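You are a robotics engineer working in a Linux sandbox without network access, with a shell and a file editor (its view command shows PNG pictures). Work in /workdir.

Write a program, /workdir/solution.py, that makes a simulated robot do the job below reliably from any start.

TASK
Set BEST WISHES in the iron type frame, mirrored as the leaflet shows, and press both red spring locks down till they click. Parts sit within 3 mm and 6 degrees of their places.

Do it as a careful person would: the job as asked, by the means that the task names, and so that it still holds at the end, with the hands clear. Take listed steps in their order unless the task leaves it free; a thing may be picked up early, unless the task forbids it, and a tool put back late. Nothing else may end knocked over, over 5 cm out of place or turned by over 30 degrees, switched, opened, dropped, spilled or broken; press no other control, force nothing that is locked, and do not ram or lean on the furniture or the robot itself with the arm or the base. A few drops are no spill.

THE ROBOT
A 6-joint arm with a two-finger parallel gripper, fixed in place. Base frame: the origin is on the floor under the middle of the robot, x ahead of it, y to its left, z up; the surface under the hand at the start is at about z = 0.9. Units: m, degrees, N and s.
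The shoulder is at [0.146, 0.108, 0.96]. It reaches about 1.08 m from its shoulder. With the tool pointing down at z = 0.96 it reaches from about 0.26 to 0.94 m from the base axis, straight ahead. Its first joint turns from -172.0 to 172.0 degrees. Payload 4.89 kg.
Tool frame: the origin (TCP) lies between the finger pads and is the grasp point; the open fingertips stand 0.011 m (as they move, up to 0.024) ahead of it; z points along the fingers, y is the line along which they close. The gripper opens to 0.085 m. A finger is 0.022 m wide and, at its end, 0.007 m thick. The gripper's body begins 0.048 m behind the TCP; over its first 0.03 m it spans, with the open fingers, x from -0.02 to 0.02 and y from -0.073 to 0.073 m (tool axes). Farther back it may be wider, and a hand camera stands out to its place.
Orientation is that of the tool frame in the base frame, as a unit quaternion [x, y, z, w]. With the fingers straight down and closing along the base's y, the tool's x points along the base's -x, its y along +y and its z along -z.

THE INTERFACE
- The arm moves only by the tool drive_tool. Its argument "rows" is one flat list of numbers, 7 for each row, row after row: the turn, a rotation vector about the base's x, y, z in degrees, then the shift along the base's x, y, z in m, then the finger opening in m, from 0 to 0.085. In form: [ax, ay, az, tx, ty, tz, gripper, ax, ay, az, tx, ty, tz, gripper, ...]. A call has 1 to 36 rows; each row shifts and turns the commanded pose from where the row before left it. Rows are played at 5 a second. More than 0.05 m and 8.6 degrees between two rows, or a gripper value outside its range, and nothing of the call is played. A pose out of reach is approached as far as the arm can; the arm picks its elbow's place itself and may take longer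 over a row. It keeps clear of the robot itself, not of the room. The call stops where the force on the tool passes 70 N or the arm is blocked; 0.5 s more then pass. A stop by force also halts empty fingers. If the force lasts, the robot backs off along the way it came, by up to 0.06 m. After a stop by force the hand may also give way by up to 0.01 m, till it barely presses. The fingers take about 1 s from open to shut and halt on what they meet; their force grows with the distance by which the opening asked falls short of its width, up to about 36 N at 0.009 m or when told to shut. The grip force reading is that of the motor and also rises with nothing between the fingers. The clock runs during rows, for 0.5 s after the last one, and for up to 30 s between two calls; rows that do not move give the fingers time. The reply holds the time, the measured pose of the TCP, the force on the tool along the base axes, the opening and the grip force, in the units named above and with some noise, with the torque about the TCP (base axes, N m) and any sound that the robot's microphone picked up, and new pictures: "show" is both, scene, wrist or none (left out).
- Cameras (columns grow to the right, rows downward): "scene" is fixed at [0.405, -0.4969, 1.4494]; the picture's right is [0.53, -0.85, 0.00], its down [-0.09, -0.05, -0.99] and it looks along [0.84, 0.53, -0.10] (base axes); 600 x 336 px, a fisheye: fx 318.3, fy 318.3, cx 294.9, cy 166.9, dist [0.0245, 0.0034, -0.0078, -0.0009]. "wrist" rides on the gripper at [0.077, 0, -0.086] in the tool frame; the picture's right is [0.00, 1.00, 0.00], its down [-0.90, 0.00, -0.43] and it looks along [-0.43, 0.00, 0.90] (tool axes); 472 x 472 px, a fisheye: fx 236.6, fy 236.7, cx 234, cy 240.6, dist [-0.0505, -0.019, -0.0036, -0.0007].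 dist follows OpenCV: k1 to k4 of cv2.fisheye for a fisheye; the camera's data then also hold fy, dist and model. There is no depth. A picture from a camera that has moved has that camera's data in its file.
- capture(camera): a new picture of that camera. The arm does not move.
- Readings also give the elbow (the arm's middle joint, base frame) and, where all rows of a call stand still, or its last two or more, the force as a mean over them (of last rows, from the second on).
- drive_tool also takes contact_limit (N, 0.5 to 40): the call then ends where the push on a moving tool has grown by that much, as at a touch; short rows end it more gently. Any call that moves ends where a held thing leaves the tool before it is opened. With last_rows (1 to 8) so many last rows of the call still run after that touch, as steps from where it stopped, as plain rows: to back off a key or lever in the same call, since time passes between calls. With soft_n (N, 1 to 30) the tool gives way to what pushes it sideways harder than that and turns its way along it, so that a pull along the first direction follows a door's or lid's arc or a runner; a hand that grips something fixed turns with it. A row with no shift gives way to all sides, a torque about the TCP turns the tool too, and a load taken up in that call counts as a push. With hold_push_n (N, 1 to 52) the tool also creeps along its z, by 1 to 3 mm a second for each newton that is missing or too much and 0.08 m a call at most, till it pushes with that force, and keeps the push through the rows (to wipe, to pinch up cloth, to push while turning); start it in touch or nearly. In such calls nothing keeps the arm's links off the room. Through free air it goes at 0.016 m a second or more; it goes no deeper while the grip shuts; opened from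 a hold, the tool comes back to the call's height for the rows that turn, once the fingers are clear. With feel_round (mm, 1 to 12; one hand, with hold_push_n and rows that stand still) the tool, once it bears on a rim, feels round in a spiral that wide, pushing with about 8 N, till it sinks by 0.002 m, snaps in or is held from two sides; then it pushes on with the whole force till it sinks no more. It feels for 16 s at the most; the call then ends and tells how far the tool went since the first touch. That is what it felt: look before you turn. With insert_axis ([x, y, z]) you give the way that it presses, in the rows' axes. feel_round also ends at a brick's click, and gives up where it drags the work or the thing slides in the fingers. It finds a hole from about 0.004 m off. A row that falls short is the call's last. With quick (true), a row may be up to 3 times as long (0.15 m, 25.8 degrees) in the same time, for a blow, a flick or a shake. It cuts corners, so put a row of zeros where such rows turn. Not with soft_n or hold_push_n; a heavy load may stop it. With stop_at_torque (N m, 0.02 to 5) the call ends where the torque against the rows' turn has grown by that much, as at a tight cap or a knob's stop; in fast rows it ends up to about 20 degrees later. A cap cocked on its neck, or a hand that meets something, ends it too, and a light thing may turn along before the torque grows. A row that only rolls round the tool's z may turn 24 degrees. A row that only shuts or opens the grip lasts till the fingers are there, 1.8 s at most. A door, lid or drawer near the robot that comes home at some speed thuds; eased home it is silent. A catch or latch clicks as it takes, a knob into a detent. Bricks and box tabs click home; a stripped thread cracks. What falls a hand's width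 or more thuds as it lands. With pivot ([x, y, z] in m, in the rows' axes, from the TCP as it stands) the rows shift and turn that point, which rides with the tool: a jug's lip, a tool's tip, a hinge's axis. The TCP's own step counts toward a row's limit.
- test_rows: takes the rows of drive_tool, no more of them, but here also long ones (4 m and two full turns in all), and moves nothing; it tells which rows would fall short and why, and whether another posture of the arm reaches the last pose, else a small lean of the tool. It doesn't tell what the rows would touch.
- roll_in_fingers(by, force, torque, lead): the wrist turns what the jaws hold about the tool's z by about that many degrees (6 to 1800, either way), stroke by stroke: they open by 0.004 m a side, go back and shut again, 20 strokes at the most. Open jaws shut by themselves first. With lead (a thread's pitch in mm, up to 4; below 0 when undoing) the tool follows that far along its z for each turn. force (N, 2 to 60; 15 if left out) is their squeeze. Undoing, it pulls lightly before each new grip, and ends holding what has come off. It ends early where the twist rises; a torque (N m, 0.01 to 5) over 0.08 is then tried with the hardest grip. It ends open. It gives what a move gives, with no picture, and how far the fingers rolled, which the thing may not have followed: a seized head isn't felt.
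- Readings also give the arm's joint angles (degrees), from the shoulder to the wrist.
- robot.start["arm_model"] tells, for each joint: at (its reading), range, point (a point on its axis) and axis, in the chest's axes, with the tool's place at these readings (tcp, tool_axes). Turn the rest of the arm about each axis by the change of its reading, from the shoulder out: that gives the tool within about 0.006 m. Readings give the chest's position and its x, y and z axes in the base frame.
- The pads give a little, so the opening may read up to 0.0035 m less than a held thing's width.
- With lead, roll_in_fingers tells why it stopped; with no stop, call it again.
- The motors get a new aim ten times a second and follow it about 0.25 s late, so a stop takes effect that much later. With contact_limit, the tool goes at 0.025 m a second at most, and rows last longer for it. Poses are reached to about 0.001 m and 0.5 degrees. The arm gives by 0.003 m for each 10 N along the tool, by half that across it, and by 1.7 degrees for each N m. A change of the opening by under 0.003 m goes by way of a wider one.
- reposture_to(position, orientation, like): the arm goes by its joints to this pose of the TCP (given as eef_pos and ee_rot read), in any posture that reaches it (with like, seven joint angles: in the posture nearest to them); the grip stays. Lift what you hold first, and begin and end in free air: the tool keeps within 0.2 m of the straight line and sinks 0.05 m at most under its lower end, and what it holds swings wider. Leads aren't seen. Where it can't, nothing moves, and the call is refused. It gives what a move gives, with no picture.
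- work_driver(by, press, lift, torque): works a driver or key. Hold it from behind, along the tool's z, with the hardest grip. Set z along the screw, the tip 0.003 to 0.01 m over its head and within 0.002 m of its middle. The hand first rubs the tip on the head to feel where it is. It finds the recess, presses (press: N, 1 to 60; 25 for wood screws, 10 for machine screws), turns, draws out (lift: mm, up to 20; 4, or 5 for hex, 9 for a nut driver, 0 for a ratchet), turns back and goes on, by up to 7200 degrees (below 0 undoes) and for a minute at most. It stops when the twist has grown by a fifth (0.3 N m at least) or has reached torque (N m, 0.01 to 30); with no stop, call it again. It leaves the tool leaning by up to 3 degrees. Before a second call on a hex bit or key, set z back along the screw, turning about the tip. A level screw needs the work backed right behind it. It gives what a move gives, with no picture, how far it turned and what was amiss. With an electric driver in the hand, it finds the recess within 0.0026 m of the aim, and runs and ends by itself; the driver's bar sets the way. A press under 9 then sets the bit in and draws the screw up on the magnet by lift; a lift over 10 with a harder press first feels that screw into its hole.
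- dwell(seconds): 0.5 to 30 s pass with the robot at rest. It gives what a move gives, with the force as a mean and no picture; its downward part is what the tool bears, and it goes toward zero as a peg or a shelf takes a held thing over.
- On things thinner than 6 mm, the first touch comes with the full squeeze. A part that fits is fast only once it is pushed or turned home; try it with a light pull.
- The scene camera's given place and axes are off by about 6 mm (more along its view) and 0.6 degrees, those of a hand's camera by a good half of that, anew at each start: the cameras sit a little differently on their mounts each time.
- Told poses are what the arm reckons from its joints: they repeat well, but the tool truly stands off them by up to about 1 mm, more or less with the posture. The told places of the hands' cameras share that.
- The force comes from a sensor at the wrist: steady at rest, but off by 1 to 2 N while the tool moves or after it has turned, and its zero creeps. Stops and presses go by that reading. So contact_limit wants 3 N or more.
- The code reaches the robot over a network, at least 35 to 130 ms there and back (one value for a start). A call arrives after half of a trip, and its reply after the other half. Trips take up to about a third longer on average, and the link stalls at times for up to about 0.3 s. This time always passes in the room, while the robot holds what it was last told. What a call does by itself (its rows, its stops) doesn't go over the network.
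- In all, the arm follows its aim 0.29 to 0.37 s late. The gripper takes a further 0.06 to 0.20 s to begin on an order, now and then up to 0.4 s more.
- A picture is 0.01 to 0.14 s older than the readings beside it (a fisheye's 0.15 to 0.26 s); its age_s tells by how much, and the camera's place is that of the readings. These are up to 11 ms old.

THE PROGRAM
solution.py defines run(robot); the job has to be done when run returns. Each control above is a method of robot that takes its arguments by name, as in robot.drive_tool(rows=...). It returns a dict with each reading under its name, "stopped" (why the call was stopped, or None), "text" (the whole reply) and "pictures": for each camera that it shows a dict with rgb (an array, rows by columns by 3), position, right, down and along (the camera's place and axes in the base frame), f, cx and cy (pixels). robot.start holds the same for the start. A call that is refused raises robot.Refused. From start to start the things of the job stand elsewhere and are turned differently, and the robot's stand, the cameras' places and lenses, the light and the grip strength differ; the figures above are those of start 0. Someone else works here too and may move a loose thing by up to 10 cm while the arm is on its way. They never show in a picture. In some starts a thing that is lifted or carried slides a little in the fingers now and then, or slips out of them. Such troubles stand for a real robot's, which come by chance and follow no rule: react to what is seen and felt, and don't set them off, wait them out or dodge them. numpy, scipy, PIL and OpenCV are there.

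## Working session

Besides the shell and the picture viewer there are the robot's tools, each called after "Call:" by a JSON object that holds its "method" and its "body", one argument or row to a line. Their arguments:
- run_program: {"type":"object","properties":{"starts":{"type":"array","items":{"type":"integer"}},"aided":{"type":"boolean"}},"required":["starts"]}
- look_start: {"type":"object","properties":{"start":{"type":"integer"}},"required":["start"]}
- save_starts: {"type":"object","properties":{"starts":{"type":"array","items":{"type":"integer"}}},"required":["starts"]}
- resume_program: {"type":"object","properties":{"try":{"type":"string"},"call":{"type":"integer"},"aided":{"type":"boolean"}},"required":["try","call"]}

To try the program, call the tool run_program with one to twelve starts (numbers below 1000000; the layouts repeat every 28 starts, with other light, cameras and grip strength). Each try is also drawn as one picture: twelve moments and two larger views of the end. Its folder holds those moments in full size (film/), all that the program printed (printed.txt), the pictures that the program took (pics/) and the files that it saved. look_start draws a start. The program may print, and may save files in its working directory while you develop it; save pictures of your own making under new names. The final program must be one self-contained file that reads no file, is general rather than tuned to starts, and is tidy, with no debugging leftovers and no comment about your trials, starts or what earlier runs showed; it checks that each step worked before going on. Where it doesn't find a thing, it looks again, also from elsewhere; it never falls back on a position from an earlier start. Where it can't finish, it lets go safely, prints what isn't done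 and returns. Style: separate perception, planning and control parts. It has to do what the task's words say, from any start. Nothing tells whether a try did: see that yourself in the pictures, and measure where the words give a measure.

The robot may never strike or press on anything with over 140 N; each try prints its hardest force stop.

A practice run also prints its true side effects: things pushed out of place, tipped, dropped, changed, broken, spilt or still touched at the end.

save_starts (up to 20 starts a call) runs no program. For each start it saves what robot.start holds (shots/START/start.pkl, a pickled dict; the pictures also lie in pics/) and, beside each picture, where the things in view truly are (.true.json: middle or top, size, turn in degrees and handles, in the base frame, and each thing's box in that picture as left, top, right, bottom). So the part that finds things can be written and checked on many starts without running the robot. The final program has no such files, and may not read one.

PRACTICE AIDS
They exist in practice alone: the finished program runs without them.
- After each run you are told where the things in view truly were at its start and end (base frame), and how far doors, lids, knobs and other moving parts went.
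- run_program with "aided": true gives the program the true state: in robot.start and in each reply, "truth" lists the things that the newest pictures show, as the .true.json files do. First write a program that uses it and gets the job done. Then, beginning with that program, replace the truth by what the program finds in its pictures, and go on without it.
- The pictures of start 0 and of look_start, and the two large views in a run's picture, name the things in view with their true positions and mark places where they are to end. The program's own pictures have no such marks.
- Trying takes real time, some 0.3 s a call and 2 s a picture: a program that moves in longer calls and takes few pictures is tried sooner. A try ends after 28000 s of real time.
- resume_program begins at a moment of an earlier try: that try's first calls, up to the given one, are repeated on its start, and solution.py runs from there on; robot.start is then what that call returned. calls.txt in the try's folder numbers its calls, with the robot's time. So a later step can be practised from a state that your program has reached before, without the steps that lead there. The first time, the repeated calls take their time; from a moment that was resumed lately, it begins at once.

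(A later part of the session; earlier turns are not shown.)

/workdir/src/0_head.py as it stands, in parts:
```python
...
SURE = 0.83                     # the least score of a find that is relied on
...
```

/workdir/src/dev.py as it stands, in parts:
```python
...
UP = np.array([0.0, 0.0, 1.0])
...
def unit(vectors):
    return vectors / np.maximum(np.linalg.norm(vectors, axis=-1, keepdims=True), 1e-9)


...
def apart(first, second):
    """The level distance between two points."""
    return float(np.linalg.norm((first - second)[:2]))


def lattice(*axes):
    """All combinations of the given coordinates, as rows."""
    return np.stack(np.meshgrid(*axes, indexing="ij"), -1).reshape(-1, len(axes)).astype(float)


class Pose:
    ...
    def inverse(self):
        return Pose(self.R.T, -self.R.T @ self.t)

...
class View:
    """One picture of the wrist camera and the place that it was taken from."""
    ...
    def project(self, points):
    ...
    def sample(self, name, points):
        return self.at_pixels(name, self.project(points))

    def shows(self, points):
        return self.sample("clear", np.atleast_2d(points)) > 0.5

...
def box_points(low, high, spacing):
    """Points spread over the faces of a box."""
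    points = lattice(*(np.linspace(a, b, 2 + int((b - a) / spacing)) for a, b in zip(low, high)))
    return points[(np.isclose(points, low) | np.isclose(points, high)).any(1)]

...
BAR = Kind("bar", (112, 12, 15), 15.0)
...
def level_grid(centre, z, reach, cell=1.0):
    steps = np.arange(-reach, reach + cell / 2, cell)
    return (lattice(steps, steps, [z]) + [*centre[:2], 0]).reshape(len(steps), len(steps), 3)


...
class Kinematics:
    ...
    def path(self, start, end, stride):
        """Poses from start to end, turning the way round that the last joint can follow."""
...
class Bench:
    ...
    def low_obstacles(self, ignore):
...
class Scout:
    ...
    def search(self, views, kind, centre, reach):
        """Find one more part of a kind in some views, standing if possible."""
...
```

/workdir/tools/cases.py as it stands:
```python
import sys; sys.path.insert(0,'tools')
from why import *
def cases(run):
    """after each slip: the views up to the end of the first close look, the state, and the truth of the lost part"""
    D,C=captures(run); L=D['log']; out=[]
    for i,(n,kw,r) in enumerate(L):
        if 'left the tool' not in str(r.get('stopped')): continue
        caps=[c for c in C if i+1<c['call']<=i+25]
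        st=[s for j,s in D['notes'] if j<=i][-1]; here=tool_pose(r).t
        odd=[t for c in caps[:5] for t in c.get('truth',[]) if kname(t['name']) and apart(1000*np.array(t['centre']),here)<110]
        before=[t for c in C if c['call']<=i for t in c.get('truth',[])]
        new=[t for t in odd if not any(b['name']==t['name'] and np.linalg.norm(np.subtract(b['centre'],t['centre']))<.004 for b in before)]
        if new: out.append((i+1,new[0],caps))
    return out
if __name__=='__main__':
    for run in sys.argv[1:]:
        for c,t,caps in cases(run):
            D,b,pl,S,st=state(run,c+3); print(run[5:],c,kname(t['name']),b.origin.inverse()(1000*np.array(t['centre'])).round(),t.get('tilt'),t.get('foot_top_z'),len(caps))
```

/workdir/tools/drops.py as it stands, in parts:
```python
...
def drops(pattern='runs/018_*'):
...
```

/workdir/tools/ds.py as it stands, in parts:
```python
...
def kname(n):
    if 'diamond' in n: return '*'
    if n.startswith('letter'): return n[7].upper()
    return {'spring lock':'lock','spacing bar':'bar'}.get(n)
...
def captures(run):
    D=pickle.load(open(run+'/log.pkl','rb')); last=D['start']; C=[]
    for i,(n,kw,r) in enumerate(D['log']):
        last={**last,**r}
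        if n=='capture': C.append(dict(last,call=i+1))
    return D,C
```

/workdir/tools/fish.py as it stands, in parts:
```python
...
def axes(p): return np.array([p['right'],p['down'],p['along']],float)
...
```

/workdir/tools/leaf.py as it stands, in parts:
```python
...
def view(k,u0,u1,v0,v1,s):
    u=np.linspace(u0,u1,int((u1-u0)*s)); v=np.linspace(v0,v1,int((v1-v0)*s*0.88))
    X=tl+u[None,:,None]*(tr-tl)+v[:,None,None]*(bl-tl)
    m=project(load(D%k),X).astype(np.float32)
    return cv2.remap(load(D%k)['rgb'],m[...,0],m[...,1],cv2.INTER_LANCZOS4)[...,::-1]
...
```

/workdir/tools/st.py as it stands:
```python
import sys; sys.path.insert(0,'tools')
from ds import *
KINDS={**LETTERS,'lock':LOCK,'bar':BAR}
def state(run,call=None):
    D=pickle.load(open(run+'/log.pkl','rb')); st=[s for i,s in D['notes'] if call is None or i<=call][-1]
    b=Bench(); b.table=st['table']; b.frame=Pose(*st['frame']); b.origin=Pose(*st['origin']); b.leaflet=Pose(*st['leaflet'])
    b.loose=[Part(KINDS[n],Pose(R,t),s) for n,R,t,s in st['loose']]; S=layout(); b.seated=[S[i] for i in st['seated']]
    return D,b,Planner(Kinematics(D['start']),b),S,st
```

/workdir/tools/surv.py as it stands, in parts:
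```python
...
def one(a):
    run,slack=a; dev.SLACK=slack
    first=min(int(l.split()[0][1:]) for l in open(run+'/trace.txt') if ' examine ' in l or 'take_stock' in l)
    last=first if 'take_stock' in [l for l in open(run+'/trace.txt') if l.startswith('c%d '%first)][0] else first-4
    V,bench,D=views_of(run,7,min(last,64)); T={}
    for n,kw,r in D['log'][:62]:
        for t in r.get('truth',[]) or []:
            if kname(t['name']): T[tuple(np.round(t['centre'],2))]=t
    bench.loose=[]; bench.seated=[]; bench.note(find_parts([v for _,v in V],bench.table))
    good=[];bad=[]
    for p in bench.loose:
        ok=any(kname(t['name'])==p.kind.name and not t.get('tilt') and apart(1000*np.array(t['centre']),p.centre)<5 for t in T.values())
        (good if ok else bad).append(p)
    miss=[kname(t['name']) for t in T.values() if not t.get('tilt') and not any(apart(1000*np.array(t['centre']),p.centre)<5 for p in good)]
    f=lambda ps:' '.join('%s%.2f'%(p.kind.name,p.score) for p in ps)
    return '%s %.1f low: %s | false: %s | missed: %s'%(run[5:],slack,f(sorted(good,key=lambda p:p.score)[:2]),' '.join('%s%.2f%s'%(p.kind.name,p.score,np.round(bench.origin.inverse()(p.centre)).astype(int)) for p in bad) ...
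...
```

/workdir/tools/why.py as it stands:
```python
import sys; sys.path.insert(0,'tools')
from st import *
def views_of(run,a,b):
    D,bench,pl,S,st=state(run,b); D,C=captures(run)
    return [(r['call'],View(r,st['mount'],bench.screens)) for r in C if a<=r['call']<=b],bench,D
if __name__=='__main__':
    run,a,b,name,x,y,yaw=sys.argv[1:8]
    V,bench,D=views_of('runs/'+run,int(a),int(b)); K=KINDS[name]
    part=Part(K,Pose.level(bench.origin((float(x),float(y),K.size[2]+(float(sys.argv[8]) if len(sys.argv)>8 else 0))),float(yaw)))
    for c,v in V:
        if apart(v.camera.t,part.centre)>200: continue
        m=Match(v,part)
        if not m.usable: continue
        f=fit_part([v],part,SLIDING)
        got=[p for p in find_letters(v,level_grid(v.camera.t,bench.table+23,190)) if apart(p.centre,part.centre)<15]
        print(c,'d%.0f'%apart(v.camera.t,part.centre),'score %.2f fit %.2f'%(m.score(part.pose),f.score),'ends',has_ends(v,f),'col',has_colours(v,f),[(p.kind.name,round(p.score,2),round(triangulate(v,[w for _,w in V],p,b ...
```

```bash
cd /workdir && cat > tools/boxfit.py <<'E'
import sys; sys.path.insert(0,'tools')
from cases import *
from drops import drops

class Patch:
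    """A view's edges round a point, on a plane that faces the camera."""
    CELL, REACH = 0.5, 45
    def __init__(self, view, centre):
        self.eye = view.camera.t
        sight = unit(centre - self.eye); side = unit(np.cross(sight, (1, 0.01, 0)))
        self.axes = np.float32([side, np.cross(sight, side), sight]); self.range = np.linalg.norm(centre - self.eye)
        grid = centre + level_grid((0, 0), 0, self.REACH, self.CELL) @ self.axes
        clear = cv2.erode(np.float32(view.shows(grid)), np.ones((7, 7)))
        light, warmth = np.log(np.maximum(view.sample("light", grid), 4)), view.sample("warmth", grid)
        red = view.sample("redness", grid)
        slopes = np.array([np.gradient(cv2.GaussianBlur(f, (0, 0), 1.2), self.CELL) for f in (light, 1.5 * warmth, 2 * red)])
        maps = []
        for a in np.radians(np.arange(0, 180, 15)):
            along, normal = (np.linalg.norm(np.tensordot(d, slopes, (0, 1)), axis=0) for d in ((np.cos(a), np.sin(a)), (-np.sin(a), np.cos(a))))
            s = np.maximum(normal - 1.5 * along, 0); maps.append(np.float32(s / (s + 0.05)))
        maps = np.array(maps)
        woodish = np.float32(np.clip((warmth - 0.1) / 0.15, 0, 1) * np.clip((view.wood_redness + 0.16 - red) / 0.06, 0, 1))
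        rough = np.linalg.norm(slopes, axis=(0, 1)); plain = np.float32(woodish * 0.08 / (cv2.GaussianBlur(rough, (0, 0), 1.5) + 0.08))
        self.clear = clear
        self.levels = [np.array([ndimage.gaussian_filter(ndimage.maximum_filter(maps, (1, k, k)), (0, b, b)) * clear + 0.2 * (1 - clear)][0]) for k, b in ((5, 2.5), (3, 1.2), (1, 0.5))]
        self.plain = plain * clear + 0.4 * (1 - clear)
    def cells(self, points):
        local = (points - np.float32(self.eye)) @ self.axes.T
        return local[..., :2] * (self.range / self.CELL / local[..., 2:]) + self.REACH / self.CELL

SIGNS = lattice((-1, 1), (-1, 1), (-1, 1))
EDGES = np.array([(i, j) for i, j in itertools.combinations(range(8), 2) if abs(SIGNS[i] - SIGNS[j]).sum() == 2])
NORMALS = np.r_[np.eye(3), -np.eye(3)]
FACES = np.array([np.flatnonzero(SIGNS @ n > 0) for n in NORMALS])
BORDERS = np.float32([[set(e) <= set(f) for e in EDGES] for f in FACES])
SPREAD = np.float32([np.kron((1 - u, u), (1 - v, v)) for u in (.22, .5, .78) for v in (.22, .5, .78)])

def box_scores(patches, half, R, c, level, n=4):
    corners = np.float32(c[:, None] + (SIGNS * half) @ R.transpose(0, 2, 1))
    steps = np.float32((np.arange(n) + .5) / n)
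    tot, wsum, ftot, fsum = 0, 1e-6, 0, 1e-6
    for p in patches:
        u = np.clip(p.cells(corners), 0, len(p.plain) - 1.01) + .5
        eye = np.einsum('nij,ni->nj', R, p.eye - c)
        facing = np.maximum((eye @ NORMALS.T - np.r_[half, half]) / p.range, 0)
        a, d = u[:, EDGES[:, 0]], u[:, EDGES[:, 1]] - u[:, EDGES[:, 0]]
        w = np.minimum(facing @ BORDERS * 4, 1) * np.hypot(d[..., 0], d[..., 1])
        k = np.round(np.arctan2(d[..., 1], d[..., 0]) * 12 / np.pi).astype(int) % 12
        q = (a[:, :, None] + steps[:, None] * d[:, :, None]).astype(int)
        e = p.levels[level][k[..., None], q[..., 0], q[..., 1]].mean(-1)
        tot, wsum = tot + (e * w).sum(1), wsum + w.sum(1)
        q = (SPREAD @ u[:, FACES]).astype(int)
        ftot, fsum = ftot + p.plain[q[..., 0], q[..., 1]].mean(-1) * facing, fsum + facing
    faces = ftot / fsum; worst = np.where(fsum > .3, faces, 9).argmin(1)
    keep = np.arange(6) != worst[:, None]
    return tot / wsum, (ftot * keep).sum(1) / (fsum * keep).sum(1)

def height_map(bench, centre, reach=60):
    g = level_grid(centre, bench.table, reach); H = g[..., 2].copy()
    for pose, low, high in bench.low_obstacles(None):
        l = pose.inverse()(g); inside = np.all((l[..., :2] > np.add(low[:2], 1.5)) & (l[..., :2] < np.subtract(high[:2], 1.5)), -1)
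        H[inside] = np.maximum(H[inside], pose((0, 0, high[2]))[2])
    return g[0, 0], H

def fit_box(views, bench, size, centre, spread=9, rng=np.random.default_rng(0), N=30000, lam=.5):
    patches = [p for p in (Patch(v, centre) for v in views) if p.clear[70:110, 70:110].mean() > .6]
    half = size / 2; org, H = height_map(bench, centre); skin = box_points(-half, half, 12)
    def score(R, c, level):
        P = c[:, None] + skin @ R.transpose(0, 2, 1); ij = np.clip(np.round(P[..., :2] - org[:2]).astype(int), 0, len(H) - 1)
        sunk = (H[ij[..., 0], ij[..., 1]] - P[..., 2]).max(1)
        e, f = box_scores(patches, half, R, c, level, 3 + level * 2)
        return e + lam * f - .03 * np.maximum(sunk - (3 - level), 0), e, f
    R = Rotation.random(N, rng).as_matrix(); c = centre + rng.normal(0, 1, (N, 3)) * [spread, spread, spread * .6]
    s = score(R, c, 0)[0]
    for keep, m, step, level in ((400, 20, 2.2, 0), (200, 25, 1.6, 0), (100, 30, 1.2, 1), (40, 50, .8, 1), (20, 60, .5, 2), (8, 100, .3, 2), (3, 150, .15, 2)):
        i = np.argsort(-s)[:keep]; R, c = np.repeat(R[i], m, 0), np.repeat(c[i], m, 0)
        z = rng.normal(0, step * .6, (len(c), 6)); z[::m] = 0
        R, c = Rotation.from_rotvec(z[:, 3:] / 10).as_matrix() @ R, c + z[:, :3]
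        s, e, f = score(R, c, level); i = s.reshape(keep, m).argmax(1) + m * np.arange(keep); R, c, s, e, f = R[i], c[i], s[i], e[i], f[i]
    i = s.argmax(); return R[i], c[i], s[i], e[i], f[i], len(patches)

def draw(views, R, c, size):
    ims = []
    for v in views:
        u0 = v.project(c); im = cv2.resize(cv2.getRectSubPix(v.rgb, (70, 70), tuple(map(float, u0))), None, fx=2.4, fy=2.4, interpolation=cv2.INTER_CUBIC)
        im = np.ascontiguousarray(np.clip(im * 200 / np.percentile(im, 97), 0, 255)[..., ::-1].astype(np.uint8))
        u = (v.project(c + (SIGNS * size / 2) @ R.T) - u0 + 35) * 2.4
        for a, b in EDGES: cv2.line(im, tuple(u[a].astype(int).tolist()), tuple(u[b].astype(int).tolist()), (0, 255, 0), 1)
        ims.append(im)
    return np.hstack(ims)

def samples(runs):
    for run in runs:
        for c, t, caps in cases(run):
            K = KINDS[kname(t['name'])]
            if K is BAR or len(caps) < 11: continue
            D, b, pl, S, st = state(run, c + 3)
            yield run[5:] + ':%d' % c, K, 1000 * np.array(t['centre']), t.get('tilt'), b, [View(r, st['mount'], b.screens) for r in caps[-6:]]
    for d in drops():
        if d['kind'] is not BAR and len(d['near']) >= 6 and d['tilt'] % 90 > 3: yield d['run'] + ':%d' % d['call'], d['kind'], d['c'], d['tilt'], d['b'], d['near'][-6:]
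if __name__ == '__main__':
    rows = []; rng = np.random.default_rng(1)
    for name, K, c0, tilt, b, V in samples(sys.argv[1:]):
        size = K.size - UP * K.relief * K.lettered; t = time.time()
        R, c, s, e, f, n = fit_box(V, b, size, c0 + rng.normal(0, 5, 3))
        print(name, K.name, tilt, 'err', (c - c0).round(1), 'tilts', np.degrees(np.arccos(abs(R[2]))).round(), 's %.2f e %.2f f %.2f' % (s, e, f), n, '%.1fs' % (time.time() - t))
        rows.append(draw(V, R, c, size))
    cv2.imwrite('v/a.png', np.vstack(rows[:8]))
E
python tools/boxfit.py runs/026_*
```

```text
026_start2:141 E 90 err [-0.60 -0.50  0.40] tilts [ 1.00 89.00 90.00] s 0.96 e 0.66 f 0.60 6 2.1s
026_start7:138 T 52 err [-0.20  1.00 -0.50] tilts [89.00 37.00 53.00] s 0.89 e 0.64 f 0.50 6 2.0s
026_start8:177 * 180 err [-0.70 -0.50  1.10] tilts [90.00 89.00  1.00] s 0.91 e 0.57 f 0.66 6 1.8s
026_start8:366 S 53 err [-0.10  0.00 -0.30] tilts [90.00 38.00 52.00] s 0.92 e 0.62 f 0.59 6 1.5s
026_start9:141 T 58 err [-0.20 -0.80  0.20] tilts [88.00 32.00 58.00] s 1.01 e 0.71 f 0.59 6 1.4s
026_start9:238 S 68 err [0.30 0.30 0.60] tilts [89.00 26.00 64.00] s 0.96 e 0.68 f 0.55 6 1.3s
start16:202 I 44.0 err [-0.20 -0.70 -0.70] tilts [42.00 90.00 48.00] s 0.85 e 0.55 f 0.59 6 1.8s
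start17:112 W 68.0 err [ 0.10  0.30 -0.60] tilts [22.00 84.00 69.00] s 0.93 e 0.61 f 0.64 6 1.9s
start19:148 lock 66.0 err [0.20 0.30 1.10] tilts [42.00 57.00 67.00] s 0.75 e 0.67 f 0.17 6 1.8s
```

View /workdir/v/a.png

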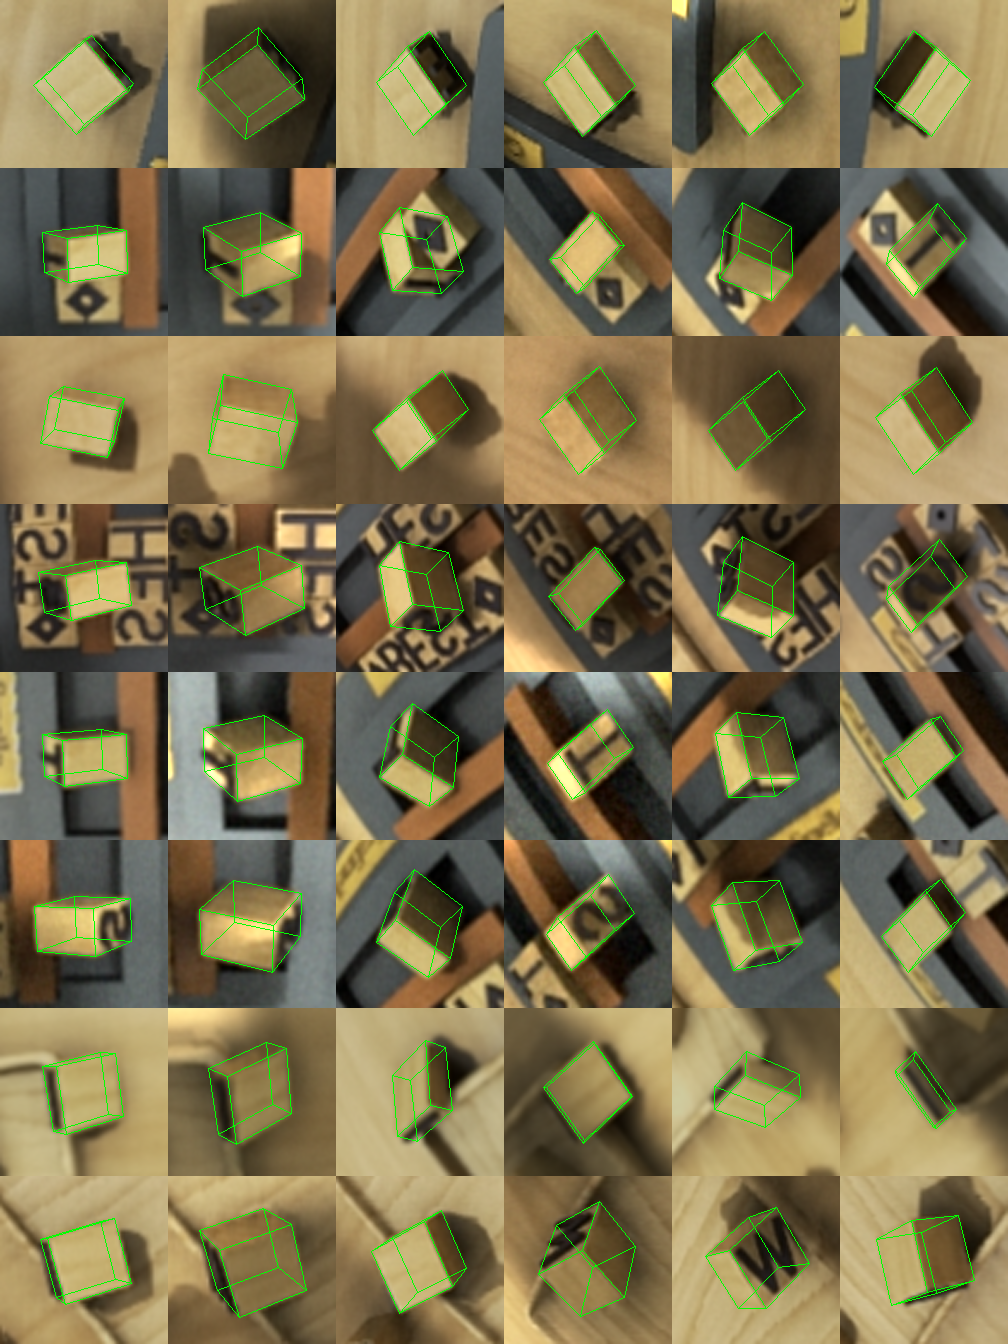

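```bash
cd /workdir && cat > tools/boxneg.py <<'E'
import sys,re; sys.path.insert(0,'tools')
from boxfit import *
for run in ('runs/026_start7','runs/026_start8','runs/026_start9','runs/025_start0'):
    D,C=captures(run); out=[]
    Ls=[l for l in open(run+'/trace.txt') if re.search(r'examine \S~',l)]
    for l in Ls[::2][:13]:
        c=int(l.split()[0][1:]); w=l.replace('[',' ').replace(']',' ').split(); K=KINDS[w[3].strip('~')]
        _,b,pl,S,st=state(run,c); p=b.origin(np.array(w[4:7],float)); b.loose=[q for q in b.loose if q.score>SURE and apart(q.centre,p)>12]
        caps=[r for r in C if r['call']<=c][-6:]; V=[View(r,st['mount'],b.screens) for r in caps]
        size=K.size-UP*K.relief*K.lettered
        R,cc,s,e,f,n=fit_box(V,b,size,p)
        T=[t for r in caps for t in r.get('truth',[]) if kname(t['name']) and np.linalg.norm(1000*np.array(t['centre'])-cc)<3]
        out.append('%s%s e%.2f f%.2f s%.2f%s'%(K.name,b.origin.inverse()(cc).round().astype(int),e,f,s,' TRUE' if T else ''))
    print(run); print('\n'.join('  '+o for o in out))
E
timeout 550 python tools/boxneg.py
```

```text
runs/026_start7
  T[-28  18  29] e0.64 f0.50 s0.89 TRUE
  T[215  69  14] e0.35 f0.53 s0.61
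  T[40 18 32] e0.39 f0.01 s0.40
  T[212  92  17] e0.29 f0.62 s0.60
  T[  78 -225   14] e0.19 f0.81 s0.59
  T[  5 -51  29] e0.43 f0.32 s0.59
  T[-28  18  29] e0.62 f0.48 s0.86 TRUE
  T[-79 -71  32] e0.23 f0.68 s0.57
  T[ 76 -78  17] e0.19 f0.78 s0.58
  T[-25 -52  27] e0.45 f0.33 s0.62
  T[67 80 15] e0.21 f0.77 s0.59
  T[77 80 15] e0.24 f0.74 s0.61
runs/026_start8
  *[328  75  13] e0.57 f0.66 s0.90 TRUE
  *[  60 -121   13] e0.52 f0.61 s0.83
  S[-29   1  44] e0.62 f0.60 s0.91 TRUE
  S[-28   1  44] e0.58 f0.59 s0.88 TRUE
  S[ 95 -76  30] e0.19 f0.77 s0.57
  S[-80 -74  22] e0.24 f0.65 s0.57
  S[ 40 -17  30] e0.42 f0.02 s0.43
  S[ 31 -69  26] e0.25 f0.69 s0.59
  S[-27   1  44] e0.39 f0.56 s0.67 TRUE
  S[126 159  21] e0.33 f0.54 s0.59
  S[100  53  22] e0.25 f0.68 s0.59
  S[-98  34  25] e0.30 f0.59 s0.59
  S[ 152 -226   10] e0.19 f0.81 s0.59
runs/026_start9
  T[ 20 -18  29] e0.72 f0.59 s1.01 TRUE
  T[  80 -176   11] e0.52 f0.54 s0.79 TRUE
  S[ 33 -71  31] e0.36 f0.43 s0.57
  S[-30 -17  30] e0.47 f0.48 s0.71 TRUE
  S[ 40 -19  33] e0.44 f0.02 s0.45
  S[ -41 -132   11] e0.53 f0.51 s0.78 TRUE
  S[102 -49  16] e0.23 f0.67 s0.56
  S[10 80 16] e0.27 f0.66 s0.60
  S[66 80 14] e0.22 f0.68 s0.57
  S[77 78 16] e0.22 f0.66 s0.56
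  S[31 17 42] e0.38 f0.23 s0.50
  S[17 73 25] e0.30 f0.50 s0.54
  S[ -40 -133   11] e0.51 f0.52 s0.78 TRUE
runs/025_start0
  E[286  12   7] e0.64 f0.52 s0.90 TRUE
  E[286  11   7] e0.62 f0.55 s0.90 TRUE
  I[-22 -70  24] e0.32 f0.71 s0.68
```

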